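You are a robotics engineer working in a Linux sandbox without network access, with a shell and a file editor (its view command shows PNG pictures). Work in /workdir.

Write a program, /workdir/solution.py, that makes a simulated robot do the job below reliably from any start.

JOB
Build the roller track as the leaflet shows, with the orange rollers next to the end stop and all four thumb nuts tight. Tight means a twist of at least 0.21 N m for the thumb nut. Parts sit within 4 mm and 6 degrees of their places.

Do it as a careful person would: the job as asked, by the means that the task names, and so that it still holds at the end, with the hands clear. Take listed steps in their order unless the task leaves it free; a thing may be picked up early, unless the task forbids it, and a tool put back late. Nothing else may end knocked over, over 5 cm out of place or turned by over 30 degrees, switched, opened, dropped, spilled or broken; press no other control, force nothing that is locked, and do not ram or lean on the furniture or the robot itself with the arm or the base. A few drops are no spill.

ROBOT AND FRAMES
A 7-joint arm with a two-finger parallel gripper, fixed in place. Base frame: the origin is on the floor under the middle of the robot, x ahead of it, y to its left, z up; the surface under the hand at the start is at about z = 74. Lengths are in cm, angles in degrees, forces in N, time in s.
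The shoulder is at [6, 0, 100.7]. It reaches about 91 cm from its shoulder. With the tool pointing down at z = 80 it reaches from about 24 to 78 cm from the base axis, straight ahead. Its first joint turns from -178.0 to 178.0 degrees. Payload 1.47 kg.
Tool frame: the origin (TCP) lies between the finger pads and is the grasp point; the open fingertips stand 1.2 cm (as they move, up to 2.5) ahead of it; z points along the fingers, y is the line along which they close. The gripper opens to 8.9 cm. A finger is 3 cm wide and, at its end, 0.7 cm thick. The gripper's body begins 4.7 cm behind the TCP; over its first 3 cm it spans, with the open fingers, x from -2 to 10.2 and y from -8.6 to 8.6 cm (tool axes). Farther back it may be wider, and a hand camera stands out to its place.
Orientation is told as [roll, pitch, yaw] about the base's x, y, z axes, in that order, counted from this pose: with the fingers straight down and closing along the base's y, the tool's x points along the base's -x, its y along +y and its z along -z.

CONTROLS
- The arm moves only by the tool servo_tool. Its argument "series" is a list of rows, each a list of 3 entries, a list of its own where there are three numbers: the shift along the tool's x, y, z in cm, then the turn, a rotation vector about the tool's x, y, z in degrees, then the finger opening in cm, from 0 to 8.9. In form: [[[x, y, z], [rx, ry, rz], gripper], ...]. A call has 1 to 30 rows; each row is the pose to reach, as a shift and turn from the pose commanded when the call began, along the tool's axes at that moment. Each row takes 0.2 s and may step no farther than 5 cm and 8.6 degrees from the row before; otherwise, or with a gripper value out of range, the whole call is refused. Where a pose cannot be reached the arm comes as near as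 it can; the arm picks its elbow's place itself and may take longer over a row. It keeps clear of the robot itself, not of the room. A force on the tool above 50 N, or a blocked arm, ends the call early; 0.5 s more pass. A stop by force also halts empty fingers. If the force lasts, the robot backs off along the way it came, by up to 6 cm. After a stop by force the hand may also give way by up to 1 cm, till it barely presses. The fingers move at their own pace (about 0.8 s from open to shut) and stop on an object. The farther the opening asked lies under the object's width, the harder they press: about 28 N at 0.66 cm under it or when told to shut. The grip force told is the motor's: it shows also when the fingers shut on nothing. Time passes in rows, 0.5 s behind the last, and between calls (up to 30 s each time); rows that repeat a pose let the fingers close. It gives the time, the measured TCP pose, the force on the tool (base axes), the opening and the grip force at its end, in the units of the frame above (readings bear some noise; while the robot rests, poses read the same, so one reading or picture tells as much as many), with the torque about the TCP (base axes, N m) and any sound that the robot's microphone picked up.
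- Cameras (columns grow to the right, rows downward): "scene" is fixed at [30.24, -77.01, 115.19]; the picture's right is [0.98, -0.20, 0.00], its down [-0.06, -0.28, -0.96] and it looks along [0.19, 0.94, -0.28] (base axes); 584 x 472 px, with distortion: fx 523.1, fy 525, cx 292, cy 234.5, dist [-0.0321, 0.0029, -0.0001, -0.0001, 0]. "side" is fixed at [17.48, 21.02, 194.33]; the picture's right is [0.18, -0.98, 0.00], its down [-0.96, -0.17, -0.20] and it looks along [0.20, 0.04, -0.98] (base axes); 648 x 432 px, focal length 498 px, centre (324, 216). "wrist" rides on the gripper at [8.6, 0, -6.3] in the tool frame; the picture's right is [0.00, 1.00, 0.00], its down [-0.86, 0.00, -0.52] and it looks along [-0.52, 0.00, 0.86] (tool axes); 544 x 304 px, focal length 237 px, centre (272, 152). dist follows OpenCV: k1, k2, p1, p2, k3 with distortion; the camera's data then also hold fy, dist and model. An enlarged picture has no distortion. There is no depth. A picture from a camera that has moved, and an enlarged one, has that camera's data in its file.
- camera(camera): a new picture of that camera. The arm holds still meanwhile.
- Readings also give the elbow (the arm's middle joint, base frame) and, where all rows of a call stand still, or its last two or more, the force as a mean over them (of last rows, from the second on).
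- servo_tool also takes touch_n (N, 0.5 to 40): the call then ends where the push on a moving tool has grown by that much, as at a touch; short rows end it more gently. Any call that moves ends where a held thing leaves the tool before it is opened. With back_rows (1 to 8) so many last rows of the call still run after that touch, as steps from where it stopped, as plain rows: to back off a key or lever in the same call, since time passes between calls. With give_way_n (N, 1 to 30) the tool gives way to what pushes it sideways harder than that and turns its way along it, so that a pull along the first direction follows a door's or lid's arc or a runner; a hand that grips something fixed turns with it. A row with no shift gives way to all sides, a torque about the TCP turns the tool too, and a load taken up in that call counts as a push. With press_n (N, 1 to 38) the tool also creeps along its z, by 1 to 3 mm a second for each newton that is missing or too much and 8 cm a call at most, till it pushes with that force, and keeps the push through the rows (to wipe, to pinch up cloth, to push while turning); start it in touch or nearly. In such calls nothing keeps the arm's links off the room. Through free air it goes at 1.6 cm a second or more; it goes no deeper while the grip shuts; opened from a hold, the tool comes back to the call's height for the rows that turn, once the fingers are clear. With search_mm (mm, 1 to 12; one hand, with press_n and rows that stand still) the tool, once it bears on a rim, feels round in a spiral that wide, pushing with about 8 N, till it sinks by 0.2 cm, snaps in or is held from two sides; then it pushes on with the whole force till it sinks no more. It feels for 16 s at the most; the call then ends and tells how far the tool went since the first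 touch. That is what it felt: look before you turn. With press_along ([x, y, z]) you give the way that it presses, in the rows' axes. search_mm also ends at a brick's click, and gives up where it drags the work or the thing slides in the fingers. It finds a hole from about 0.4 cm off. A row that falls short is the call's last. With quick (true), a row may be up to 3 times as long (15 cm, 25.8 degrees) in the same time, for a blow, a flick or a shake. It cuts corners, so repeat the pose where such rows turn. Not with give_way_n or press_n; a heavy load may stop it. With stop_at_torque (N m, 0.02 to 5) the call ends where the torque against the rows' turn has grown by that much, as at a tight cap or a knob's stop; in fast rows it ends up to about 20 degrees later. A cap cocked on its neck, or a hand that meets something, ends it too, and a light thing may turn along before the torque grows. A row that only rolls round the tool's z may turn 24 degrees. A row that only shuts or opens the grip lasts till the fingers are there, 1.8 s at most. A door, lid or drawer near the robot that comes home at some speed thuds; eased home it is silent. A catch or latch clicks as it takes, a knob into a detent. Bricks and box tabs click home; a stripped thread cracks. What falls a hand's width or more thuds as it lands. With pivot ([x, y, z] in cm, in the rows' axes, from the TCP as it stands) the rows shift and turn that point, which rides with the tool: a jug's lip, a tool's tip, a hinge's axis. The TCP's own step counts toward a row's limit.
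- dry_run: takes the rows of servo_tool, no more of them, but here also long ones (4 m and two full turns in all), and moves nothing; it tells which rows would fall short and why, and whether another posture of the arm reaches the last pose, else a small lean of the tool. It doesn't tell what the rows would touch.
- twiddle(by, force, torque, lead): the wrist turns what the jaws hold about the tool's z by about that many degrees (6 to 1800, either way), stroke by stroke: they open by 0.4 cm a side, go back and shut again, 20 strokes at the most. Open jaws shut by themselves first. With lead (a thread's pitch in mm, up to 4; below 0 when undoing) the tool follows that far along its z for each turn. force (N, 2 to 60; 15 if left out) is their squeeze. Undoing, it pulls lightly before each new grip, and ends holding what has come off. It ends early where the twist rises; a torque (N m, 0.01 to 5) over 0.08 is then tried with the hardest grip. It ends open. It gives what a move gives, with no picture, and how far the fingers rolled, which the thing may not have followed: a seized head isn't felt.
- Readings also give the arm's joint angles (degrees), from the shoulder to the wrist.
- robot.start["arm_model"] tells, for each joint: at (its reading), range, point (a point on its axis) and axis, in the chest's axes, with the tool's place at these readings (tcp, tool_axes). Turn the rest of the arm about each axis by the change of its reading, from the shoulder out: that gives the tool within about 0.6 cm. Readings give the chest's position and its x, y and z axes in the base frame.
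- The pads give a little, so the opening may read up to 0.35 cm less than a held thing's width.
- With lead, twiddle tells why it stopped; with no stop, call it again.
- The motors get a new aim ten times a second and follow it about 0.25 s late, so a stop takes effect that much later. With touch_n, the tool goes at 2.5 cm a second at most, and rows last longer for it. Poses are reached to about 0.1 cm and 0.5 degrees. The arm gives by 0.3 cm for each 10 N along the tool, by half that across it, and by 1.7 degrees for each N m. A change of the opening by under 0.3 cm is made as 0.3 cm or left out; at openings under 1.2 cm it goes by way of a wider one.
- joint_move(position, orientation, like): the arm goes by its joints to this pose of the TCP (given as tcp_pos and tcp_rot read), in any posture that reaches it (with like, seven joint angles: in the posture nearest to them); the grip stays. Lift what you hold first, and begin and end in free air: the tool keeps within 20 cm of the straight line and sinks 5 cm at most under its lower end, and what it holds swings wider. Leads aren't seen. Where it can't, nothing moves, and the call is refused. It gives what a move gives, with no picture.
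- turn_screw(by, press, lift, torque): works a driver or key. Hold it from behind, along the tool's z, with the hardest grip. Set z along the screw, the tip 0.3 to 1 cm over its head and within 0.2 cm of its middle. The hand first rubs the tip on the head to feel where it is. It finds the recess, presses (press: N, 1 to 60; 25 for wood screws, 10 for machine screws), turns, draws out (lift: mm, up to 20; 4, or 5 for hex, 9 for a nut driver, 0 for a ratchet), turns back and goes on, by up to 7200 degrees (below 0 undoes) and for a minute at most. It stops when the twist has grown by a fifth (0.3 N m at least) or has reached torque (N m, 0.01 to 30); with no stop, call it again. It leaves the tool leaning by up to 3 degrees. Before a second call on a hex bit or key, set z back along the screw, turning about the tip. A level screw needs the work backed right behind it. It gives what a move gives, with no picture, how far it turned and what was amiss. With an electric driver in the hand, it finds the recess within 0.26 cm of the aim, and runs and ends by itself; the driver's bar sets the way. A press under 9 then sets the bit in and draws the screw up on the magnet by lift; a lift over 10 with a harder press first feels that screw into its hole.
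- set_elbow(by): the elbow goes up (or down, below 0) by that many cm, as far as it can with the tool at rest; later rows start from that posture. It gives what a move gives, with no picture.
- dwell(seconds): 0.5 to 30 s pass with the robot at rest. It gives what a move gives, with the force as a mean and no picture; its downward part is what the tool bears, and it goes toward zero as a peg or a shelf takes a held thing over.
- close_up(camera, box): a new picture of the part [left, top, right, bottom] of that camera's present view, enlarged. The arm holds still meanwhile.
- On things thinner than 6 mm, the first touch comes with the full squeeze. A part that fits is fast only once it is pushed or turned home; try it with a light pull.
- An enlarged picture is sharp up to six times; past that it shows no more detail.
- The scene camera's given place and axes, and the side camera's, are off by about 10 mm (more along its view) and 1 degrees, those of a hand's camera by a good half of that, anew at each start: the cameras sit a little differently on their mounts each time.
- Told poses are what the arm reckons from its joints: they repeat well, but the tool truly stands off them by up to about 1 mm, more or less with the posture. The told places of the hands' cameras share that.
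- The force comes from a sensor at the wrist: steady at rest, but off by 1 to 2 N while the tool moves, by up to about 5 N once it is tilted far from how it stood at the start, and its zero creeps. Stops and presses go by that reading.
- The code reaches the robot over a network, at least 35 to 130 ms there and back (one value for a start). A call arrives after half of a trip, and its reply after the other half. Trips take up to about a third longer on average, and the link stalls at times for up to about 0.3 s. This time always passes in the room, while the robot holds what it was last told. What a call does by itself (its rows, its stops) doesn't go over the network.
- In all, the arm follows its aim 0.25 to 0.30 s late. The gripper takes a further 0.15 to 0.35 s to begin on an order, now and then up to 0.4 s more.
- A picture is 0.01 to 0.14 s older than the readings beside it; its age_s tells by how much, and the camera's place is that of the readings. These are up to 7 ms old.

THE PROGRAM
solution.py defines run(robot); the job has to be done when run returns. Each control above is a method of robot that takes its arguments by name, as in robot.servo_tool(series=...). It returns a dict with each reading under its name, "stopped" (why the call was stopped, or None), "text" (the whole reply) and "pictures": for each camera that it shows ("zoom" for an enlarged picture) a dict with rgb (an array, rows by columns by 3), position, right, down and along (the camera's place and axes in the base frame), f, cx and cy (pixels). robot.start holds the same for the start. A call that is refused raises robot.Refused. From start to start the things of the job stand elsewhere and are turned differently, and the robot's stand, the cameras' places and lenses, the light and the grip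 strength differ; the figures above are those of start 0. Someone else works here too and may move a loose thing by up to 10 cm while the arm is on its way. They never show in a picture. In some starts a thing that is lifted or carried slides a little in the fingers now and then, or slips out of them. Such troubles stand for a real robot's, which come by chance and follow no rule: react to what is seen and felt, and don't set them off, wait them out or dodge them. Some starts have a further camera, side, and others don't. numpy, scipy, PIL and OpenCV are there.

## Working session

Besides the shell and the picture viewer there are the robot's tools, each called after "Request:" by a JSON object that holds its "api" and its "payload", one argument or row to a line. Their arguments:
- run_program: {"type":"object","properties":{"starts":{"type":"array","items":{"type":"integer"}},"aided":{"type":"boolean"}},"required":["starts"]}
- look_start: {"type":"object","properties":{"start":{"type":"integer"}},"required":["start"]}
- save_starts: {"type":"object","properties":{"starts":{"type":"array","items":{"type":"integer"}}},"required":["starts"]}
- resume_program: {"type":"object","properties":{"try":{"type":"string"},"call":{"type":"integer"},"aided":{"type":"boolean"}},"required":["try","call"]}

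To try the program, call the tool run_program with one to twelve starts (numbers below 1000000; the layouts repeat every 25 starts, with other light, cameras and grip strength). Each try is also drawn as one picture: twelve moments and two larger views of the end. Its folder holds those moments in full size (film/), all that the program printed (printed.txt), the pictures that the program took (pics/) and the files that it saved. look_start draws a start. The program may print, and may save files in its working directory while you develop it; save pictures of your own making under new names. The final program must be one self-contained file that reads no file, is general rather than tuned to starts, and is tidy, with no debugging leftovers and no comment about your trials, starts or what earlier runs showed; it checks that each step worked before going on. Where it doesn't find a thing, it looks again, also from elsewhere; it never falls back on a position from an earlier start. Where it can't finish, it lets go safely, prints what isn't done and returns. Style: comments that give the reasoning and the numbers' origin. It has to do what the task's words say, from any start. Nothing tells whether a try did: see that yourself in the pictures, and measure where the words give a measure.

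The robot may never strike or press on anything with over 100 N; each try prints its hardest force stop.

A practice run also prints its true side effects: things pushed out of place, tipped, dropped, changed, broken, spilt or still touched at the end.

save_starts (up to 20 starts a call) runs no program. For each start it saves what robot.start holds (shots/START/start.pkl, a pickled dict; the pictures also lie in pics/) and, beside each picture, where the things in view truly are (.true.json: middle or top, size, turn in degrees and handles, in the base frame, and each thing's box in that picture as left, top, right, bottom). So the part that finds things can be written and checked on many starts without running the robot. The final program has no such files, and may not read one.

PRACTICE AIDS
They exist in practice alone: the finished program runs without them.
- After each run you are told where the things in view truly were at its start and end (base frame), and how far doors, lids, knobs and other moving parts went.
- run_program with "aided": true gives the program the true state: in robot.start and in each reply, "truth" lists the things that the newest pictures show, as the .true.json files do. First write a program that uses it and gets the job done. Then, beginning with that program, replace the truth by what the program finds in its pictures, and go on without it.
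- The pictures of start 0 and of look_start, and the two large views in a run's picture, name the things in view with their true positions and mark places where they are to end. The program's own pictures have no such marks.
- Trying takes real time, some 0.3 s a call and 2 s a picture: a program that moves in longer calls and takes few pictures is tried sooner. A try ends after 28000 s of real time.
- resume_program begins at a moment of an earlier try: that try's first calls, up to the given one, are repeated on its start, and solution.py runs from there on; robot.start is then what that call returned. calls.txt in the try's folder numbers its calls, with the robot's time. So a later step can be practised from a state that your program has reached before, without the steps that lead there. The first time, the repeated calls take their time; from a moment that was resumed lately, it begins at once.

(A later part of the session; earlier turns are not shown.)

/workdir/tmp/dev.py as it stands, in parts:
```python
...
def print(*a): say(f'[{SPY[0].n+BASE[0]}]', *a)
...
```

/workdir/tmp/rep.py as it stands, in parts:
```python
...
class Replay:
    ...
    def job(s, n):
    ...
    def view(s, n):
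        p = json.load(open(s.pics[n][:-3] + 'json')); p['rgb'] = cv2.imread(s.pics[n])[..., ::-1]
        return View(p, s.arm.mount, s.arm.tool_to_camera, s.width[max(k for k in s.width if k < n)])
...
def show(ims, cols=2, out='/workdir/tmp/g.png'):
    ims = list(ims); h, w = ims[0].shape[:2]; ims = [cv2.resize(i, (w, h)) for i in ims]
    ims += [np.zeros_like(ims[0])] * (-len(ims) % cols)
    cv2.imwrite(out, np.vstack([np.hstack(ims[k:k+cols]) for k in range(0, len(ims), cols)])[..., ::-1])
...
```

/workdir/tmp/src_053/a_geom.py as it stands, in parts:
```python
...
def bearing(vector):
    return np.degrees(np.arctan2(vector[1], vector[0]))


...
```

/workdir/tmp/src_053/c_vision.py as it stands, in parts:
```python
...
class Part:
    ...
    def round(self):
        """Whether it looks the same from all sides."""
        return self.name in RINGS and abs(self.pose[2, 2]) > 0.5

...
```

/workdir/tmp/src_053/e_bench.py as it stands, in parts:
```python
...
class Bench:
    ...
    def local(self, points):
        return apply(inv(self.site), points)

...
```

Request:
{"api": "run_program", "payload": {
  "starts": [128,131,150,151,152,154,155,157,158,159,160,161],
  "aided": true
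}}

```text
start 128: the program ran to its end; ended at 2266 s after 1027 calls; force stops 0; side effects: none; picture: runs/053_start128/film.png
truly, at the start (base frame, cm): slotted side rail middle [71.1, 29.6, 75.8], turned -1.0 degrees; guide bar middle [64.0, 40.4, 74.8], turned 0.0 degrees; slotted side rail middle [75.8, 34.8, 75.8], turned -179.0 degrees; guide bar middle [68.4, 51.9, 74.8], turned 28.0 degrees; steel roller middle [57.0, -33.1, 76.2], turned 0.0 degrees; steel roller middle [67.7, -31.7, 76.2], turned 0.0 degrees; steel roller middle [73.0, -30.9, 76.2], turned 0.0 degrees; steel roller middle [83.7, -29.5, 76.2], turned 0.0 degrees; brake roller middle [62.3, -32.4, 76.2], turned 0.0 degrees; brake roller middle [78.4, -30.2, 76.2], turned 0.0 degrees; spacer sleeve middle [48.1, -3.0, 75.5], turned -176.0 degrees; spacer sleeve middle [61.7, -15.5, 75.5], turned 156.0 degrees; spacer sleeve middle [59.9, 23.7, 75.5], turned 38.0 degrees; spacer sleeve middle [68.4, -14.5, 75.5], turned -103.0 degrees; end stop middle [55.3, -11.1, 77.1], turned 11.0 degrees; thumb nut middle [51.8, 23.2, 74.8], turned 15.0 degrees
truly, at the end (base frame, cm): slotted side rail middle [82.0, 6.0, 76.6], turned 90.0 degrees; guide bar middle [81.9, 6.1, 82.2], turned 90.0 degrees; slotted side rail middle [65.0, 6.0, 76.6], turned -90.0 degrees; guide bar middle [65.0, 6.1, 82.2], turned 90.0 degrees; steel roller middle [73.6, 17.6, 77.5], turned -90.0 degrees; steel roller middle [73.5, 12.9, 77.5], turned -90.0 degrees; steel roller middle [73.6, 8.3, 77.5], turned -90.0 degrees; steel roller middle [73.4, 3.8, 77.5], turned -90.0 degrees; brake roller middle [73.5, -0.8, 77.5], turned -90.0 degrees; brake roller middle [73.5, -5.6,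 77.5], turned -90.0 degrees; spacer sleeve middle [81.9, 21.0, 79.9], turned -146.0 degrees; spacer sleeve middle [81.9, -9.0, 79.9], turned 141.0 degrees; spacer sleeve middle [65.0, 21.0, 79.9], turned 24.0 degrees; spacer sleeve middle [65.0, -9.0, 79.9], turned -42.0 degrees; end stop middle [73.5, -9.0, 77.9], turned 90.0 degrees; thumb nut middle [65.0, 21.0, 83.8], turned 25.0 degrees
[317] Trouble: the sleeve is not in the fingers
[1027] The track is built; its nuts bear 0.39, 0.38, 0.42, 0.45 N m.

start 131: the program ran to its end; ended at 2157 s after 984 calls; force stops 0; side effects: none; picture: runs/053_start131/film.png
truly, at the start (base frame, cm): slotted side rail middle [59.5, 25.6, 75.8], turned -4.0 degrees; guide bar middle [63.2, 36.2, 74.8], turned 3.0 degrees; slotted side rail middle [69.6, 48.4, 75.8], turned -172.0 degrees; guide bar middle [63.9, 41.8, 74.8], turned 1.0 degrees; steel roller middle [54.5, -41.6, 76.2], turned 0.0 degrees; steel roller middle [64.3, -37.0, 76.2], turned 0.0 degrees; steel roller middle [69.2, -34.7, 76.2], turned 0.0 degrees; steel roller middle [79.0, -30.2, 76.2], turned 0.0 degrees; brake roller middle [59.4, -39.3, 76.2], turned 0.0 degrees; brake roller middle [74.1, -32.5, 76.2], turned 0.0 degrees; spacer sleeve middle [45.4, -7.0, 75.5], turned 116.0 degrees; spacer sleeve middle [59.8, 30.8, 75.5], turned 27.0 degrees; spacer sleeve middle [55.0, 19.2, 75.5], turned -170.0 degrees; spacer sleeve middle [53.0, 0.0, 75.5], turned -4.0 degrees; end stop middle [52.2, -15.0, 77.1], turned -22.0 degrees; thumb nut middle [50.6, 17.1, 74.8], turned -97.0 degrees
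truly, at the end (base frame, cm): slotted side rail middle [77.0, 1.0, 76.6], turned 90.0 degrees; guide bar middle [77.0, 1.0, 82.2], turned 90.0 degrees; slotted side rail middle [60.0, 1.0, 76.6], turned -90.0 degrees; guide bar middle [60.0, 0.9, 82.2], turned 90.0 degrees; steel roller middle [68.5, 12.5, 77.5], turned -89.0 degrees; steel roller middle [68.4, 7.9, 77.5], turned -90.0 degrees; steel roller middle [68.5, 3.3, 77.5], turned -89.0 degrees; steel roller middle [68.6, -1.3, 77.5], turned -90.0 degrees; brake roller middle [68.5, -5.9, 77.5], turned -90.0 degrees; brake roller middle [68.5, -10.5, 77.5], turned -90.0 degrees; spacer sleeve middle [76.9, 16.0, 79.9], turned 80.0 degrees; spacer sleeve middle [60.0, -14.0, 79.9], turned -54.0 degrees; spacer sleeve middle [60.0, 16.0, 79.9], turned -170.0 degrees; spacer sleeve middle [77.0, -14.0, 79.9], turned -19.0 degrees; end stop middle [68.6, -14.0, 77.9], turned -90.0 degrees; thumb nut middle [60.0, -14.0, 83.8], turned 100.0 degrees
[374] Trouble: stopped in row 5: the held thing left the tool; the commanded pose is now the measured one
FALLEN bar [-36.56  -4.69  -0.18] [-3.05 -3.14 90.85] TRUE[0.05 0.07 0.19] yaw1.0 tilt180 cpu13
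[423] Trouble: the bar is no longer where it was
[984] The track is built; its nuts bear 0.45, 0.36, 0.56, 0.45 N m.

start 150: the program ran to its end; ended at 2002 s after 860 calls; force stops 0; side effects: none; picture: runs/053_start150/film.png
truly, at the start (base frame, cm): slotted side rail middle [22.8, 70.9, 75.8], turned 40.0 degrees; guide bar middle [25.1, 54.0, 74.8], turned 46.0 degrees; slotted side rail middle [26.9, 48.7, 75.8], turned 47.0 degrees; guide bar middle [22.5, 60.8, 74.8], turned 44.0 degrees; steel roller middle [69.9, -10.3, 76.2], turned 0.0 degrees; steel roller middle [74.0, -0.3, 76.2], turned 0.0 degrees; steel roller middle [76.1, 4.6, 76.2], turned 0.0 degrees; steel roller middle [80.2, 14.6, 76.2], turned 0.0 degrees; brake roller middle [71.9, -5.3, 76.2], turned 0.0 degrees; brake roller middle [78.1, 9.6, 76.2], turned 0.0 degrees; spacer sleeve middle [20.8, 28.8, 75.5], turned -58.0 degrees; spacer sleeve middle [37.2, 15.3, 75.5], turned -129.0 degrees; spacer sleeve middle [34.8, 25.6, 75.5], turned 39.0 degrees; spacer sleeve middle [54.3, 6.1, 75.5], turned -62.0 degrees; end stop middle [47.7, 7.7, 77.1], turned -44.0 degrees; thumb nut middle [20.0, 34.0, 74.8], turned 136.0 degrees
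truly, at the end (base frame, cm): slotted side rail middle [45.2, 25.4, 76.6], turned -45.0 degrees; guide bar middle [57.3, 37.5, 82.2], turned -45.0 degrees; slotted side rail middle [57.2, 37.5, 76.6], turned -45.0 degrees; guide bar middle [45.2, 25.4, 82.2], turned -45.0 degrees; steel roller middle [43.1, 39.5, 77.5], turned -45.0 degrees; steel roller middle [46.4, 36.4, 77.5], turned -45.0 degrees; steel roller middle [49.6, 33.1, 77.5], turned -45.0 degrees; steel roller middle [52.9, 29.9, 77.5], turned -45.0 degrees; brake roller middle [56.1, 26.6, 77.5], turned -45.0 degrees; brake roller middle [59.4, 23.3, 77.5], turned -45.0 degrees; spacer sleeve middle [46.6, 48.1, 79.9], turned -69.0 degrees; spacer sleeve middle [67.9, 26.9, 79.9], turned -98.0 degrees; spacer sleeve middle [34.7, 36.1, 79.9], turned 37.0 degrees; spacer sleeve middle [55.9, 14.9, 79.9], turned -36.0 degrees; end stop middle [61.9, 20.9, 77.9], turned -45.0 degrees; thumb nut middle [67.9, 26.9, 83.8], turned -25.0 degrees
[860] The track is built; its nuts bear 0.57, 0.40, 0.37, 0.41 N m.

start 151: the program ran to its end; ended at 2050 s after 922 calls; force stops 0; side effects: none; picture: runs/053_start151/film.png
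truly, at the start (base frame, cm): slotted side rail middle [62.5, 18.5, 75.8], turned 0.0 degrees; guide bar middle [60.8, 31.6, 74.8], turned 0.0 degrees; slotted side rail middle [59.9, 23.7, 75.8], turned 6.0 degrees; guide bar middle [60.3, 36.6, 74.8], turned 1.0 degrees; steel roller middle [54.6, -42.2, 76.2], turned 0.0 degrees; steel roller middle [65.4, -42.1, 76.2], turned 0.0 degrees; steel roller middle [70.8, -42.0, 76.2], turned 0.0 degrees; steel roller middle [81.6, -41.9, 76.2], turned 0.0 degrees; brake roller middle [60.0, -42.1, 76.2], turned 0.0 degrees; brake roller middle [76.2, -42.0, 76.2], turned 0.0 degrees; spacer sleeve middle [51.7, -5.8, 75.5], turned -60.0 degrees; spacer sleeve middle [54.1, 10.8, 75.5], turned 81.0 degrees; spacer sleeve middle [48.5, -16.9, 75.5], turned -112.0 degrees; spacer sleeve middle [52.0, -27.8, 75.5], turned -49.0 degrees; end stop middle [49.8, -11.7, 77.1], turned -97.0 degrees; thumb nut middle [46.5, 11.3, 74.8], turned -57.0 degrees
truly, at the end (base frame, cm): slotted side rail middle [60.0, -4.0, 76.6], turned -90.0 degrees; guide bar middle [77.0, -4.0, 82.2], turned -90.0 degrees; slotted side rail middle [77.0, -4.0, 76.6], turned -90.0 degrees; guide bar middle [59.9, -4.1, 82.2], turned -90.0 degrees; steel roller middle [68.5, 7.5, 77.5], turned -90.0 degrees; steel roller middle [68.6, 2.9, 77.5], turned -90.0 degrees; steel roller middle [68.4, -1.7, 77.5], turned -90.0 degrees; steel roller middle [68.6, -6.3, 77.5], turned -90.0 degrees; brake roller middle [68.4, -10.9, 77.5], turned -90.0 degrees; brake roller middle [68.5, -15.5, 77.5], turned -90.0 degrees; spacer sleeve middle [76.9, -19.0, 79.9], turned -122.0 degrees; spacer sleeve middle [60.0, 11.1, 79.9], turned 81.0 degrees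; spacer sleeve middle [77.0, 11.0, 79.9], turned -67.0 degrees; spacer sleeve middle [60.0, -19.0, 79.9], turned -35.0 degrees; end stop middle [68.5, -19.0, 77.9], turned -90.0 degrees; thumb nut middle [76.9, -19.0, 83.8], turned -142.0 degrees
[391] Trouble: the bar is no longer where it was
[922] The track is built; its nuts bear 0.62, 0.50, 0.41, 0.46 N m.

start 152: the program ran to its end; ended at 1005 s after 516 calls; force stops 0; side effects: none; picture: runs/053_start152/film.png
truly, at the start (base frame, cm): slotted side rail middle [63.1, 14.5, 75.8], turned 179.0 degrees; guide bar middle [62.5, 25.2, 74.8], turned 0.0 degrees; slotted side rail middle [63.3, 19.2, 75.8], turned 0.0 degrees; guide bar middle [58.5, 38.4, 74.8], turned 146.0 degrees; steel roller middle [49.4, -44.7, 76.2], turned 0.0 degrees; steel roller middle [60.2, -45.5, 76.2], turned 0.0 degrees; steel roller middle [65.6, -45.8, 76.2], turned 0.0 degrees; steel roller middle [76.4, -46.5, 76.2], turned 0.0 degrees; brake roller middle [54.8, -45.1, 76.2], turned 0.0 degrees; brake roller middle [71.0, -46.2, 76.2], turned 0.0 degrees; spacer sleeve middle [50.9, 7.5, 75.5], turned -76.0 degrees; spacer sleeve middle [42.7, -10.1, 75.5], turned 160.0 degrees; spacer sleeve middle [51.3, -26.2, 75.5], turned 17.0 degrees; spacer sleeve middle [54.9, -8.9, 75.5], turned 0.0 degrees; end stop middle [50.0, -31.8, 77.1], turned -91.0 degrees; thumb nut middle [53.4, -1.2, 74.8], turned -147.0 degrees
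truly, at the end (base frame, cm): slotted side rail middle [77.0, -9.1, 76.6], turned 90.0 degrees; guide bar middle [62.5, 25.2, 74.8], turned 0.0 degrees; slotted side rail middle [60.0, -9.0, 76.6], turned -90.0 degrees; guide bar middle [58.5, 38.4, 74.8], turned 146.0 degrees; steel roller middle [68.5, 2.5, 77.5], turned -90.0 degrees; steel roller middle [68.5, -2.2, 77.5], turned -90.0 degrees; steel roller middle [68.5, -6.7, 77.5], turned -90.0 degrees; steel roller middle [68.5, -11.3, 77.5], turned -90.0 degrees; brake roller middle [68.5, -15.9, 77.5], turned -90.0 degrees; brake roller middle [68.3, -20.6, 77.5], turned -90.0 degrees; spacer sleeve middle [50.2, 0.0, 74.9], turned -24.0 degrees; spacer sleeve middle [77.0, 6.0, 79.9], turned -112.0 degrees; spacer sleeve middle [60.1, 6.0, 79.9], turned 47.0 degrees; spacer sleeve middle [77.0, -24.1, 79.9], turned 30.0 degrees; end stop middle [68.5, -24.0, 77.9], turned -90.0 degrees; thumb nut middle [53.4, -1.2, 74.8], turned -147.0 degrees
[106] ['heard: thud']
[106] Trouble: stopped in row 10: the held thing left the tool; the commanded pose is now the measured one
FALLEN none cpu94 [(array([-21.71,  -8.16,   0.19]), 15.0, 90)]
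[348] Trouble: stopped in row 5: the held thing left the tool; the commanded pose is now the measured one
FALLEN none cpu2 [(array([ 22.2 , -18.4 ,   2.29]), -91.0, 0)]
[478] Trouble: the sleeve cannot be gripped as its place needs
[485] Trouble: the sleeve cannot be gripped as its place needs
[492] Trouble: the sleeve cannot be gripped as its place needs
[499] Trouble: the sleeve cannot be gripped as its place needs
[506] Trouble: the sleeve cannot be gripped as its place needs
[513] Trouble: the sleeve cannot be gripped as its place needs
[513] Stopped: six tries at one step have failed
[516] Not done: fit sleeve, fit bar, fit bar, fit nut, fit nut, fit nut, fit nut

start 154: the program ran to its end; ended at 2082 s after 906 calls; force stops 0; side effects: none; picture: runs/053_start154/film.png
truly, at the start (base frame, cm): slotted side rail middle [60.7, 8.6, 75.8], turned 6.0 degrees; guide bar middle [62.6, 19.9, 74.8], turned 1.0 degrees; slotted side rail middle [70.5, 15.5, 75.8], turned 0.0 degrees; guide bar middle [63.8, 26.2, 74.8], turned -7.0 degrees; steel roller middle [49.4, -53.4, 76.2], turned 0.0 degrees; steel roller middle [60.0, -51.9, 76.2], turned 0.0 degrees; steel roller middle [65.4, -51.1, 76.2], turned 0.0 degrees; steel roller middle [76.1, -49.6, 76.2], turned 0.0 degrees; brake roller middle [54.7, -52.7, 76.2], turned 0.0 degrees; brake roller middle [70.7, -50.4, 76.2], turned 0.0 degrees; spacer sleeve middle [48.3, -10.6, 75.5], turned 86.0 degrees; spacer sleeve middle [42.4, -2.8, 75.5], turned 151.0 degrees; spacer sleeve middle [54.7, -3.2, 75.5], turned -63.0 degrees; spacer sleeve middle [53.0, -33.5, 75.5], turned 9.0 degrees; end stop middle [49.9, -27.1, 77.1], turned 75.0 degrees; thumb nut middle [47.9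, 1.1, 74.8], turned 143.0 degrees
truly, at the end (base frame, cm): slotted side rail middle [77.0, -14.0, 76.6], turned -90.0 degrees; guide bar middle [77.0, -14.0, 82.2], turned 90.0 degrees; slotted side rail middle [60.0, -14.1, 76.6], turned -90.0 degrees; guide bar middle [60.0, -14.1, 82.2], turned -90.0 degrees; steel roller middle [68.5, -2.5, 77.5], turned -90.0 degrees; steel roller middle [68.5, -7.1, 77.5], turned -90.0 degrees; steel roller middle [68.6, -11.8, 77.5], turned 90.0 degrees; steel roller middle [68.5, -16.4, 77.5], turned -90.0 degrees; brake roller middle [68.4, -21.0, 77.5], turned -90.0 degrees; brake roller middle [68.5, -25.6, 77.5], turned -90.0 degrees; spacer sleeve middle [77.0, -29.1, 79.9], turned 25.0 degrees; spacer sleeve middle [77.0, 0.9, 79.9], turned -149.0 degrees; spacer sleeve middle [60.0, 1.0, 79.9], turned -65.0 degrees; spacer sleeve middle [60.0, -29.1, 79.9], turned 24.0 degrees; end stop middle [68.6, -29.1, 77.9], turned 90.0 degrees; thumb nut middle [77.0, 1.0, 83.8], turned 28.0 degrees
[70] Trouble: the rail is no longer where it was
[906] The track is built; its nuts bear 0.45, 0.47, 0.41, 0.43 N m.

start 155: the program ran to its end; ended at 2041 s after 876 calls; force stops 0; side effects: none; picture: runs/053_start155/film.png
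truly, at the start (base frame, cm): slotted side rail middle [63.1, 14.7, 75.8], turned 178.0 degrees; guide bar middle [62.5, 40.1, 74.8], turned 172.0 degrees; slotted side rail middle [55.8, 20.2, 75.8], turned 1.0 degrees; guide bar middle [72.6, 29.0, 74.8], turned 0.0 degrees; steel roller middle [51.3, -37.6, 76.2], turned 0.0 degrees; steel roller middle [62.0, -39.0, 76.2], turned 0.0 degrees; steel roller middle [67.4, -39.7, 76.2], turned 0.0 degrees; steel roller middle [78.1, -41.2, 76.2], turned 0.0 degrees; brake roller middle [56.7, -38.3, 76.2], turned 0.0 degrees; brake roller middle [72.7, -40.5, 76.2], turned 0.0 degrees; spacer sleeve middle [51.4, 32.5, 75.5], turned 109.0 degrees; spacer sleeve middle [48.9, 8.5, 75.5], turned -21.0 degrees; spacer sleeve middle [42.7, -38.5, 75.5], turned 176.0 degrees; spacer sleeve middle [40.6, -19.0, 75.5], turned 94.0 degrees; end stop middle [45.5, -23.5, 77.1], turned 0.0 degrees; thumb nut middle [42.2, 9.6, 74.8], turned -162.0 degrees
truly, at the end (base frame, cm): slotted side rail middle [54.9, -9.0, 76.6], turned 90.0 degrees; guide bar middle [72.0, -8.9, 82.2], turned 90.0 degrees; slotted side rail middle [72.0, -9.0, 76.6], turned -90.0 degrees; guide bar middle [54.9, -9.1, 82.2], turned -90.0 degrees; steel roller middle [63.4, 2.5, 77.5], turned -90.0 degrees; steel roller middle [63.5, -2.1, 77.5], turned -90.0 degrees; steel roller middle [63.5, -6.7, 77.5], turned -90.0 degrees; steel roller middle [63.5, -11.2, 77.5], turned -90.0 degrees; brake roller middle [63.5, -15.9, 77.5], turned -90.0 degrees; brake roller middle [63.4, -20.5, 77.5], turned -90.0 degrees; spacer sleeve middle [55.0, -24.1, 79.9], turned 63.0 degrees; spacer sleeve middle [71.9, -24.1, 79.9], turned -50.0 degrees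; spacer sleeve middle [55.0, 6.0, 79.9], turned -139.0 degrees; spacer sleeve middle [72.0, 6.0, 79.9], turned 124.0 degrees; end stop middle [63.4, -24.0, 77.9], turned 90.0 degrees; thumb nut middle [71.9, 6.0, 83.8], turned -130.0 degrees
[876] The track is built; its nuts bear 0.39, 0.39, 0.48, 0.46 N m.

start 157: the program ran to its end; ended at 2020 s after 892 calls; force stops 0; side effects: none; picture: runs/053_start157/film.png
truly, at the start (base frame, cm): slotted side rail middle [18.0, 66.9, 75.8], turned 48.0 degrees; guide bar middle [25.6, 51.6, 74.8], turned 38.0 degrees; slotted side rail middle [27.2, 43.2, 75.8], turned 47.0 degrees; guide bar middle [25.7, 62.9, 74.8], turned 45.0 degrees; steel roller middle [67.8, -11.0, 76.2], turned 0.0 degrees; steel roller middle [72.7, -1.4, 76.2], turned 0.0 degrees; steel roller middle [75.2, 3.4, 76.2], turned 0.0 degrees; steel roller middle [80.2, 13.0, 76.2], turned 0.0 degrees; brake roller middle [70.3, -6.2, 76.2], turned 0.0 degrees; brake roller middle [77.7, 8.2, 76.2], turned 0.0 degrees; spacer sleeve middle [45.5, 14.6, 75.5], turned -28.0 degrees; spacer sleeve middle [29.5, 28.9, 75.5], turned -52.0 degrees; spacer sleeve middle [40.4, 21.6, 75.5], turned -167.0 degrees; spacer sleeve middle [64.0, 14.5, 75.5], turned -33.0 degrees; end stop middle [50.8, 5.0, 77.1], turned 63.0 degrees; thumb nut middle [28.7, 35.1, 74.8], turned -144.0 degrees
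truly, at the end (base frame, cm): slotted side rail middle [45.3, 25.5, 76.6], turned -45.0 degrees; guide bar middle [57.3, 37.5, 82.2], turned -45.0 degrees; slotted side rail middle [57.3, 37.4, 76.6], turned -45.0 degrees; guide bar middle [45.3, 25.5, 82.2], turned -45.0 degrees; steel roller middle [43.2, 39.6, 77.5], turned -45.0 degrees; steel roller middle [46.5, 36.4, 77.5], turned -45.0 degrees; steel roller middle [49.8, 33.1, 77.5], turned -45.0 degrees; steel roller middle [53.0, 29.9, 77.5], turned -45.0 degrees; brake roller middle [56.2, 26.6, 77.5], turned -45.0 degrees; brake roller middle [59.5, 23.3, 77.5], turned -45.0 degrees; spacer sleeve middle [34.7, 36.1, 79.9], turned -13.0 degrees; spacer sleeve middle [46.7, 48.1, 79.9], turned -36.0 degrees; spacer sleeve middle [67.9, 26.9, 79.9], turned -170.0 degrees; spacer sleeve middle [55.8, 14.9, 79.9], turned 8.0 degrees; end stop middle [61.9, 20.9, 77.9], turned 135.0 degrees; thumb nut middle [55.9, 14.9, 83.8], turned -8.0 degrees
[892] The track is built; its nuts bear 0.49, 0.44, 0.37, 0.54 N m.

start 158: the program ran to its end; ended at 2110 s after 941 calls; force stops 0; side effects: none; picture: runs/053_start158/film.png
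truly, at the start (base frame, cm): slotted side rail middle [58.9, 24.7, 75.8], turned 178.0 degrees; guide bar middle [64.2, 35.4, 74.8], turned 1.0 degrees; slotted side rail middle [68.5, 29.6, 75.8], turned 2.0 degrees; guide bar middle [57.9, 40.7, 74.8], turned 1.0 degrees; steel roller middle [53.2, -33.7, 76.2], turned 180.0 degrees; steel roller middle [63.8, -35.7, 76.2], turned 180.0 degrees; steel roller middle [69.1, -36.7, 76.2], turned 180.0 degrees; steel roller middle [79.7, -38.7, 76.2], turned 180.0 degrees; brake roller middle [58.5, -34.7, 76.2], turned 180.0 degrees; brake roller middle [74.4, -37.7, 76.2], turned 180.0 degrees; spacer sleeve middle [47.3, 46.3, 75.5], turned 41.0 degrees; spacer sleeve middle [49.6, -2.7, 75.5], turned 48.0 degrees; spacer sleeve middle [45.2, -11.2, 75.5], turned 55.0 degrees; spacer sleeve middle [55.3, -20.1, 75.5], turned -76.0 degrees; end stop middle [41.1, -26.4, 77.1], turned 147.0 degrees; thumb nut middle [39.8, 19.1, 74.8], turned -79.0 degrees
truly, at the end (base frame, cm): slotted side rail middle [72.0, 1.0, 76.6], turned -90.0 degrees; guide bar middle [55.1, 1.0, 82.2], turned 90.0 degrees; slotted side rail middle [55.0, 1.0, 76.6], turned 90.0 degrees; guide bar middle [72.1, 1.0, 82.2], turned 90.0 degrees; steel roller middle [63.5, 12.5, 77.5], turned -90.0 degrees; steel roller middle [63.6, 7.9, 77.5], turned -90.0 degrees; steel roller middle [63.6, 3.3, 77.5], turned -90.0 degrees; steel roller middle [63.7, -1.2, 77.5], turned -90.0 degrees; brake roller middle [63.5, -5.9, 77.5], turned -90.0 degrees; brake roller middle [63.6, -10.5, 77.5], turned -90.0 degrees; spacer sleeve middle [55.0, -14.0, 79.9], turned -20.0 degrees; spacer sleeve middle [72.0, -14.0, 79.9], turned 33.0 degrees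; spacer sleeve middle [72.1, 16.0, 79.9], turned 70.0 degrees; spacer sleeve middle [55.1, 16.0, 79.9], turned -27.0 degrees; end stop middle [63.5, -14.0, 77.9], turned -90.0 degrees; thumb nut middle [55.0, 16.0, 83.8], turned -57.0 degrees
[329] Trouble: the sleeve is no longer where it was
[336] Trouble: the sleeve is not where it was
[941] The track is built; its nuts bear 0.44, 0.52, 0.44, 0.43 N m.

start 159: the program ran to its end; ended at 2337 s after 1053 calls; force stops 0; side effects: none; picture: runs/053_start159/film.png
truly, at the start (base frame, cm): slotted side rail middle [60.7, 12.1, 75.8], turned 1.0 degrees; guide bar middle [65.2, 43.5, 74.8], turned 13.0 degrees; slotted side rail middle [62.7, 19.6, 75.8], turned 0.0 degrees; guide bar middle [54.8, 32.6, 74.8], turned -179.0 degrees; steel roller middle [47.3, -43.0, 76.2], turned 0.0 degrees; steel roller middle [58.0, -42.5, 76.2], turned 0.0 degrees; steel roller middle [63.4, -42.2, 76.2], turned 0.0 degrees; steel roller middle [74.2, -41.7, 76.2], turned 0.0 degrees; brake roller middle [52.6, -42.8, 76.2], turned 0.0 degrees; brake roller middle [68.8, -41.9, 76.2], turned 0.0 degrees; spacer sleeve middle [46.1, -10.7, 75.5], turned -143.0 degrees; spacer sleeve middle [74.1, 26.4, 75.5], turned -170.0 degrees; spacer sleeve middle [58.1, -29.8, 75.5], turned 133.0 degrees; spacer sleeve middle [40.7, -6.0, 75.5], turned -50.0 degrees; end stop middle [43.8, -21.1, 77.1], turned -174.0 degrees; thumb nut middle [40.7, 13.2, 74.8], turned 167.0 degrees
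truly, at the end (base frame, cm): slotted side rail middle [72.0, -9.0, 76.6], turned -90.0 degrees; guide bar middle [54.9, -9.1, 82.2], turned -90.0 degrees; slotted side rail middle [55.0, -9.0, 76.6], turned -90.0 degrees; guide bar middle [72.0, -9.0, 82.2], turned 90.0 degrees; steel roller middle [63.5, 2.5, 77.5], turned -90.0 degrees; steel roller middle [63.4, -2.1, 77.5], turned -90.0 degrees; steel roller middle [63.5, -6.7, 77.5], turned -90.0 degrees; steel roller middle [63.4, -11.3, 77.5], turned -90.0 degrees; brake roller middle [63.5, -16.0, 77.5], turned -90.0 degrees; brake roller middle [63.4, -20.5, 77.5], turned -90.0 degrees; spacer sleeve middle [71.9, -24.1, 79.9], turned -142.0 degrees; spacer sleeve middle [55.0, -24.0, 79.9], turned 175.0 degrees; spacer sleeve middle [55.0, 6.0, 79.9], turned -166.0 degrees; spacer sleeve middle [72.0, 5.9, 79.9], turned -35.0 degrees; end stop middle [63.5, -24.1, 77.9], turned -90.0 degrees; thumb nut middle [71.9, -24.0, 83.8], turned 18.0 degrees
[253] ['heard: thud']
[253] Trouble: stopped in row 12: the held thing left the tool; the commanded pose is now the measured one
FALLEN none cpu2 [(array([ 12.59, -15.52,   2.33]), -157.0, 0)]
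[419] Trouble: the bar is no longer where it was
[1053] The track is built; its nuts bear 0.43, 0.34, 0.39, 0.43 N m.

start 160: the program ran to its end; ended at 1965 s after 876 calls; force stops 0; side effects: none; picture: runs/053_start160/film.png
truly, at the start (base frame, cm): slotted side rail middle [56.8, 26.7, 75.8], turned 1.0 degrees; guide bar middle [52.5, 40.2, 74.8], turned 0.0 degrees; slotted side rail middle [56.9, 33.9, 75.8], turned -7.0 degrees; guide bar middle [49.1, 54.6, 74.8], turned 39.0 degrees; steel roller middle [37.0, -30.4, 76.2], turned 0.0 degrees; steel roller middle [47.8, -29.2, 76.2], turned 0.0 degrees; steel roller middle [53.1, -28.6, 76.2], turned 0.0 degrees; steel roller middle [63.9, -27.4, 76.2], turned 0.0 degrees; brake roller middle [42.4, -29.8, 76.2], turned 0.0 degrees; brake roller middle [58.5, -28.0, 76.2], turned 0.0 degrees; spacer sleeve middle [40.6, 9.4, 75.5], turned -91.0 degrees; spacer sleeve middle [34.6, 7.1, 75.5], turned -53.0 degrees; spacer sleeve middle [52.8, -15.5, 75.5], turned 125.0 degrees; spacer sleeve middle [40.6, 4.3, 75.5], turned 139.0 degrees; end stop middle [42.4, -10.2, 77.1], turned -154.0 degrees; thumb nut middle [35.7, 27.5, 74.8], turned 156.0 degrees
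truly, at the end (base frame, cm): slotted side rail middle [67.0, 6.0, 76.6], turned 90.0 degrees; guide bar middle [67.0, 6.0, 82.2], turned 90.0 degrees; slotted side rail middle [50.0, 6.0, 76.6], turned 90.0 degrees; guide bar middle [50.0, 6.0, 82.2], turned 90.0 degrees; steel roller middle [58.5, 17.4, 77.5], turned -90.0 degrees; steel roller middle [58.6, 12.9, 77.5], turned -90.0 degrees; steel roller middle [58.5, 8.3, 77.5], turned -90.0 degrees; steel roller middle [58.5, 3.7, 77.5], turned -90.0 degrees; brake roller middle [58.5, -0.9, 77.5], turned -90.0 degrees; brake roller middle [58.5, -5.5, 77.5], turned -90.0 degrees; spacer sleeve middle [49.9, 20.9, 79.9], turned -81.0 degrees; spacer sleeve middle [67.0, 20.9, 79.9], turned -53.0 degrees; spacer sleeve middle [49.9, -9.0, 79.9], turned 171.0 degrees; spacer sleeve middle [66.9, -9.0, 79.9], turned 125.0 degrees; end stop middle [58.5, -9.0, 77.9], turned -90.0 degrees; thumb nut middle [50.0, -9.0, 83.8], turned -14.0 degrees
[876] The track is built; its nuts bear 0.45, 0.39, 0.57, 0.37 N m.

start 161: the program ran to its end; ended at 2064 s after 907 calls; force stops 0; side effects: none; picture: runs/053_start161/film.png
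truly, at the start (base frame, cm): slotted side rail middle [55.1, 8.0, 75.8], turned -3.0 degrees; guide bar middle [51.8, 20.1, 74.8], turned 0.0 degrees; slotted side rail middle [59.5, 14.6, 75.8], turned 6.0 degrees; guide bar middle [61.8, 29.8, 74.8], turned 173.0 degrees; steel roller middle [45.3, -45.3, 76.2], turned 0.0 degrees; steel roller middle [55.6, -48.6, 76.2], turned 0.0 degrees; steel roller middle [60.7, -50.3, 76.2], turned 0.0 degrees; steel roller middle [71.0, -53.6, 76.2], turned 0.0 degrees; brake roller middle [50.5, -47.0, 76.2], turned 0.0 degrees; brake roller middle [65.9, -52.0, 76.2], turned 0.0 degrees; spacer sleeve middle [36.4, -19.9, 75.5], turned 122.0 degrees; spacer sleeve middle [37.6, -14.7, 75.5], turned -85.0 degrees; spacer sleeve middle [60.3, -34.7, 75.5], turned 44.0 degrees; spacer sleeve middle [33.7, -38.1, 75.5], turned 56.0 degrees; end stop middle [37.3, -31.9, 77.1], turned -86.0 degrees; thumb nut middle [42.8, -2.2, 74.8], turned 21.0 degrees
truly, at the end (base frame, cm): slotted side rail middle [67.0, -13.9, 76.6], turned -90.0 degrees; guide bar middle [67.0, -14.0, 82.2], turned -90.0 degrees; slotted side rail middle [50.0, -13.9, 76.6], turned -90.0 degrees; guide bar middle [50.0, -13.9, 82.2], turned 90.0 degrees; steel roller middle [58.6, -2.4, 77.5], turned -90.0 degrees; steel roller middle [58.7, -7.0, 77.5], turned -90.0 degrees; steel roller middle [58.7, -11.7, 77.5], turned -90.0 degrees; steel roller middle [58.6, -16.2, 77.5], turned -90.0 degrees; brake roller middle [58.6, -20.8, 77.5], turned -90.0 degrees; brake roller middle [58.5, -25.5, 77.5], turned -90.0 degrees; spacer sleeve middle [66.9, -29.0, 79.9], turned 142.0 degrees; spacer sleeve middle [67.0, 1.0, 79.9], turned -60.0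 degrees; spacer sleeve middle [50.0, -28.9, 79.9], turned 95.0 degrees; spacer sleeve middle [50.0, 1.1, 79.9], turned 114.0 degrees; end stop middle [58.5, -28.9, 77.9], turned -90.0 degrees; thumb nut middle [67.0, 1.0, 83.8], turned 13.0 degrees
[734] Trouble: the nut is no longer where it was
[907] The track is built; its nuts bear 0.47, 0.40, 0.47, 0.36 N m.
```

```bash
cd /workdir; grep -n "sleeve" runs/053_start152/log.txt | sed -n 1,70p | cut -c1-190; grep STATE runs/053_start152/log.txt | tail -3; ls runs/053_start152/film | tail -5
```

```text
333:==== sleeve [-15.    8.5   5.1]
337:PLAN sleeve at [  1.1  -25.85   0.7 ] p5 tip[ 0.16  0.   -0.36] r0/0 sw-60/-5 o3.2 cpu1.0
339:MEASURE sleeve loose [ 0.03 -0.01  0.  ] [0. 0. 0.] q1.00 TRUE[ 0.12 -0.01 -0.01] yaw160.0 tilt0
343:INSPECT sleeve [ 0.07  0.01 -0.02] [ 0.15 -0.01 -0.  ] q0.95 TRUE[ 0.07 -0.01 -0.09] yaw160.0 tilt0
346:INSPECT sleeve [-0.    0.    0.01] [ 0.05 -0.1  -0.  ] q0.97 TRUE[ 0.06  0.01 -0.11] yaw-111.0 tilt0
350:INSPECT sleeve [-0.02  0.   -0.01] [ 0.06 -0.12 -0.  ] q0.84 TRUE[ 0.07 -0.02 -0.08] yaw-112.0 tilt0
354:MEASURE sleeve fitted [-0.08  0.02  0.07] [0. 0. 0.] q0.97 1 TRUE[ 0.05  0.03 -0.01] yaw-112.0 tilt0
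355:==== sleeve [15.   8.5  5.1]
359:PLAN sleeve at [ -0.15 -13.62   0.7 ] p10 tip[ 0.3   0.   -0.22] r0/0 sw-35/4 o3.2 cpu0.7
361:MEASURE sleeve loose [0.02 0.02 0.  ] [0. 0. 0.] q1.00 TRUE[ 0.09 -0.05 -0.01] yaw0.0 tilt0
365:INSPECT sleeve [0.12 0.01 0.05] [ 0.06 -0.22  0.  ] q0.95 TRUE[ 0.17 -0.11 -0.02] yaw0.0 tilt0
368:INSPECT sleeve [0.01 0.   0.01] [ 0.04 -0.05  0.  ] q0.96 TRUE[ 0.21 -0.04 -0.  ] yaw30.0 tilt0
372:INSPECT sleeve [0.01 0.   0.01] [0.06 0.01 0.  ] q0.88 TRUE[ 0.16 -0.06 -0.02] yaw30.0 tilt0
376:MEASURE sleeve fitted [0.05 0.05 0.1 ] [0. 0. 0.] q1.00 1 TRUE[ 0.09 -0.07 -0.01] yaw30.0 tilt0
377:==== sleeve [-15.   -8.5   5.1]
381:PLAN sleeve at [ 17.14 -17.14   0.7 ] p-0 tip[ 0.   0.  -0.5] r0/0 sw-0/-6 o3.2 cpu0.7
383:MEASURE sleeve loose [-0.01 -0.05  0.  ] [0. 0. 0.] q1.00 TRUE[ 0.03 -0.07 -0.01] yaw17.0 tilt0
387:INSPECT sleeve [ 0.13 -0.    0.1 ] [-0.35  0.03 -0.  ] q0.95 TRUE[ 0.16 -0.03  0.02] yaw17.0 tilt0
390:INSPECT sleeve [-0.01  0.01 -0.01] [ 0.12  0.04 -0.  ] q0.88 TRUE[0.16 0.01 0.03] yaw47.0 tilt0
394:INSPECT sleeve [-0.05  0.02 -0.05] [ 0.15 -0.24  0.  ] q0.82 TRUE[0.21 0.03 0.02] yaw47.0 tilt0
398:MEASURE sleeve fitted [-0.01  0.07  0.06] [0. 0. 0.] q0.97 1 TRUE[ 0.15  0.01 -0.01] yaw47.0 tilt0
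399:==== sleeve [15.  -8.5  5.1]
403:PLAN sleeve NONE cpu0.3
404:PLAN sleeve NONE cpu0.2
405:PLAN sleeve NONE cpu0.4
406:PLAN sleeve NONE cpu0.1
407:PLAN sleeve NONE cpu0.3
408:PLAN sleeve NONE cpu0.1
409:PLAN sleeve NONE cpu0.3
410:PLAN sleeve NONE cpu0.1
411:PLAN sleeve NONE cpu0.3
412:PLAN sleeve NONE cpu0.3
413:PLAN sleeve NONE cpu0.3
414:PLAN sleeve NONE cpu0.2
415:ERRAND sleeve None cpu4.3
416:SAY [478] Trouble: the sleeve cannot be gripped as its place needs
419:==== sleeve [15.  -8.5  5.1]
423:PLAN sleeve NONE cpu0.3
424:PLAN sleeve NONE cpu0.2
425:PLAN sleeve NONE cpu0.3
426:PLAN sleeve NONE cpu0.1
427:PLAN sleeve NONE cpu0.3
428:PLAN sleeve NONE cpu0.1
429:PLAN sleeve NONE cpu0.3
430:PLAN sleeve NONE cpu0.1
431:PLAN sleeve NONE cpu0.3
432:PLAN sleeve NONE cpu0.3
433:PLAN sleeve NONE cpu0.3
434:PLAN sleeve NONE cpu0.2
435:ERRAND sleeve None cpu4.1
436:SAY [485] Trouble: the sleeve cannot be gripped as its place needs
439:==== sleeve [15.  -8.5  5.1]
443:PLAN sleeve NONE cpu0.3
444:PLAN sleeve NONE cpu0.2
445:PLAN sleeve NONE cpu0.3
446:PLAN sleeve NONE cpu0.1
447:PLAN sleeve NONE cpu0.3
448:PLAN sleeve NONE cpu0.2
449:PLAN sleeve NONE cpu0.3
450:PLAN sleeve NONE cpu0.1
451:PLAN sleeve NONE cpu0.3
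452:PLAN sleeve NONE cpu0.3
453:PLAN sleeve NONE cpu0.4
454:PLAN sleeve NONE cpu0.2
455:ERRAND sleeve None cpu4.3
456:SAY [492] Trouble: the sleeve cannot be gripped as its place needs
459:==== sleeve [15.  -8.5  5.1]
463:PLAN sleeve NONE cpu0.3
464:PLAN sleeve NONE cpu0.2
465:PLAN sleeve NONE cpu0.3
STATE 494
STATE 501
STATE 508
07_370s.png
08_463s.png
09_671s.png
10_837s.png
11_1005s.png
```

View /workdir/runs/053_start152/film.png

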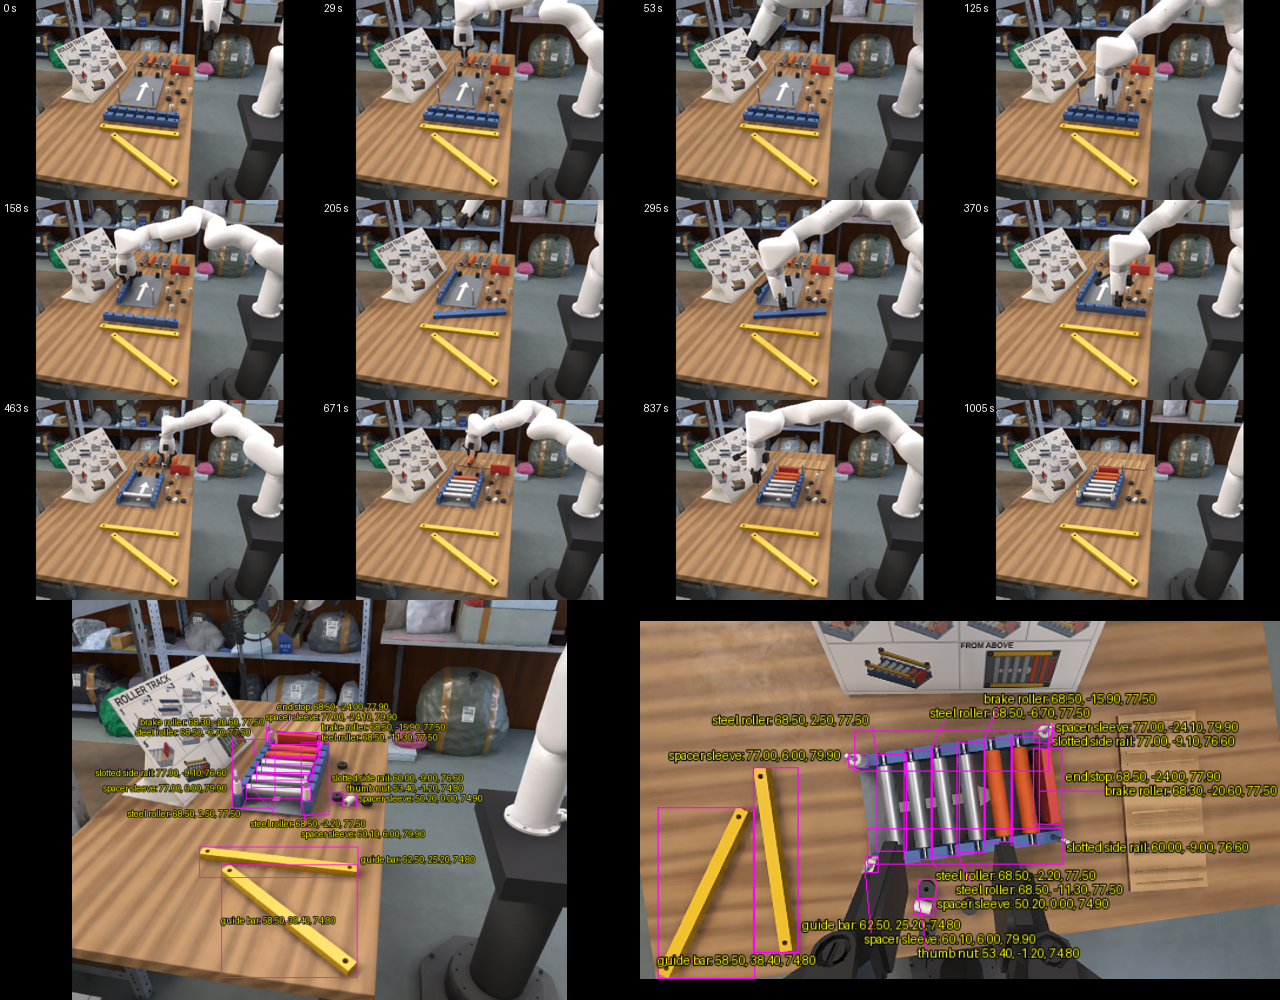

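```bash
cd /workdir && cat > tmp/t74.py <<'EOF'
exec(open('/workdir/tmp/rep.py').read())
r=Replay('053_start152'); job=r.job(r.states[-1][1]); b=job.bench
for p in b.parts:
    if not p.fitted: print(p.name,b.local(p.place),round(p.heading-bearing(b.site[:3,0])),p.upright)
n=[k for k in sorted(r.pics) if k>r.states[-1][1]][:4]
show([r.view(k).rgb.astype(np.uint8) for k in n][::2]+[r.view(k).rgb.astype(np.uint8) for k in n][1::2])
EOF
python3 tmp/t74.py; sed -n 255,326p src/c_vision.py
```

```text
bar [-34.19  -6.02   0.  ] 90 True
bar [-47.45 -10.08   0.  ] 236 True
nut [ -0.7  -19.36   0.  ] 90 True
nut [ -8.81 -22.84   0.  ] 90 True
nut [  9.06 -14.55   0.  ] 90 True
nut [ -7.85 -15.14   0.  ] 90 True
sleeve [ -9.02 -18.28   0.2 ] 156 False
        plan = Map([view], view.eye - 70, view.eye + 70)
        count, labels = cv2.connectedComponents((plan.of('sleeve', bench + PLATE_THICKNESS) > 0.5).astype(np.uint8))
        for label in np.flatnonzero(abs(np.bincount(labels.ravel()) * CELL ** 2 - 42) < 16):  # the arrow's area
            points = plan.grid[labels == label]
            middle = points.mean(0)
            way = np.linalg.svd(points - middle, full_matrices=False)[2][0]
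            along, across = (points - middle) @ way, (points - middle) @ [-way[1], way[0]]
            if abs(np.ptp(along) - 19.5) > 3 or abs(np.ptp(across) - 5.2) > 1.5:
                continue
            way *= np.sign(along[abs(across) > 1.5].mean())  # the barbs lie towards the head
            # The arrow's centre of area lies 1.5 behind the plate's middle.
            pose = frame([*(middle + 1.5 * way), bench + PLATE_THICKNESS], rot(Z * bearing(way)))
            pose, quality = match_plate([view], pose)
            if quality > 0.45:
                return pose
    return None


def match_plate(views, pose):
    """The plate as these views alone show it, whatever the mount's error."""
    pose = search(PLATE, pose, views, (2.1, 2.1, 1.5, 0, 0, 2), step=0.3)
    pose = search(PLATE, pose, views, (0.3, 0.3, 0.45, 0, 0, 0.6), step=0.15)
    return refine(PLATE, pose, views, (1, 1, 1, 1, 1, 1))


class Part:
    def __init__(self, name, pose, askew=False):
        self.name, self.pose = name, pose
        self.fitted = False  # whether it is in its place on the track
        self.askew = askew  # whether it has come down on other things, so at any height and slope

    @property
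    def shape(self):
        if self.name in ROLLERS and not self.fitted:
            return ON_WOOD[self.name]
        return (SHAPES if self.upright else TOPPLED_SHAPES)[self.name]

    @property
    def upright(self):
        return self.pose[2, 2] > 0.7

    @property
    def inverted(self):
        return self.pose[2, 2] < -0.7

    @property
    def round(self):
        """Whether it looks the same from all sides."""
        return self.name in RINGS and abs(self.pose[2, 2]) > 0.5

    @property
    def heading(self):
        """Told by the axis that stays level as it topples: y for a ring, else x."""
        return bearing(self.pose[:3, 1]) - 90 if self.name in RINGS else bearing(self.pose[:3, 0])

    @property
    def posture(self):
        """Its axes with heading and slope taken out, and the height of its middle as it rests so."""
        axes = max(SQUARE_TURNS, key=lambda turn: (rot(Z * self.heading) @ turn * self.pose[:3, :3]).sum())
        return frame(Z * (abs(axes[2]) @ self.shape.half), axes)

    @property
    def place(self):
        return self.pose[:3, 3]

    def boxes(self, pose=None):
        if self.name in ROLLERS:  # four slats make an octagon
            own = [(frame(axes=rot(X * 45 * k)), np.array([7.35, 1.3, 0.5])) for k in range(4)]
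            own.append(box(-9.3, 9.3, -0.25, 0.25, -0.25, 0.25))
        else:
            own = [(frame(), self.shape.half)]
        return placed(self.pose if pose is None else pose, own)
```

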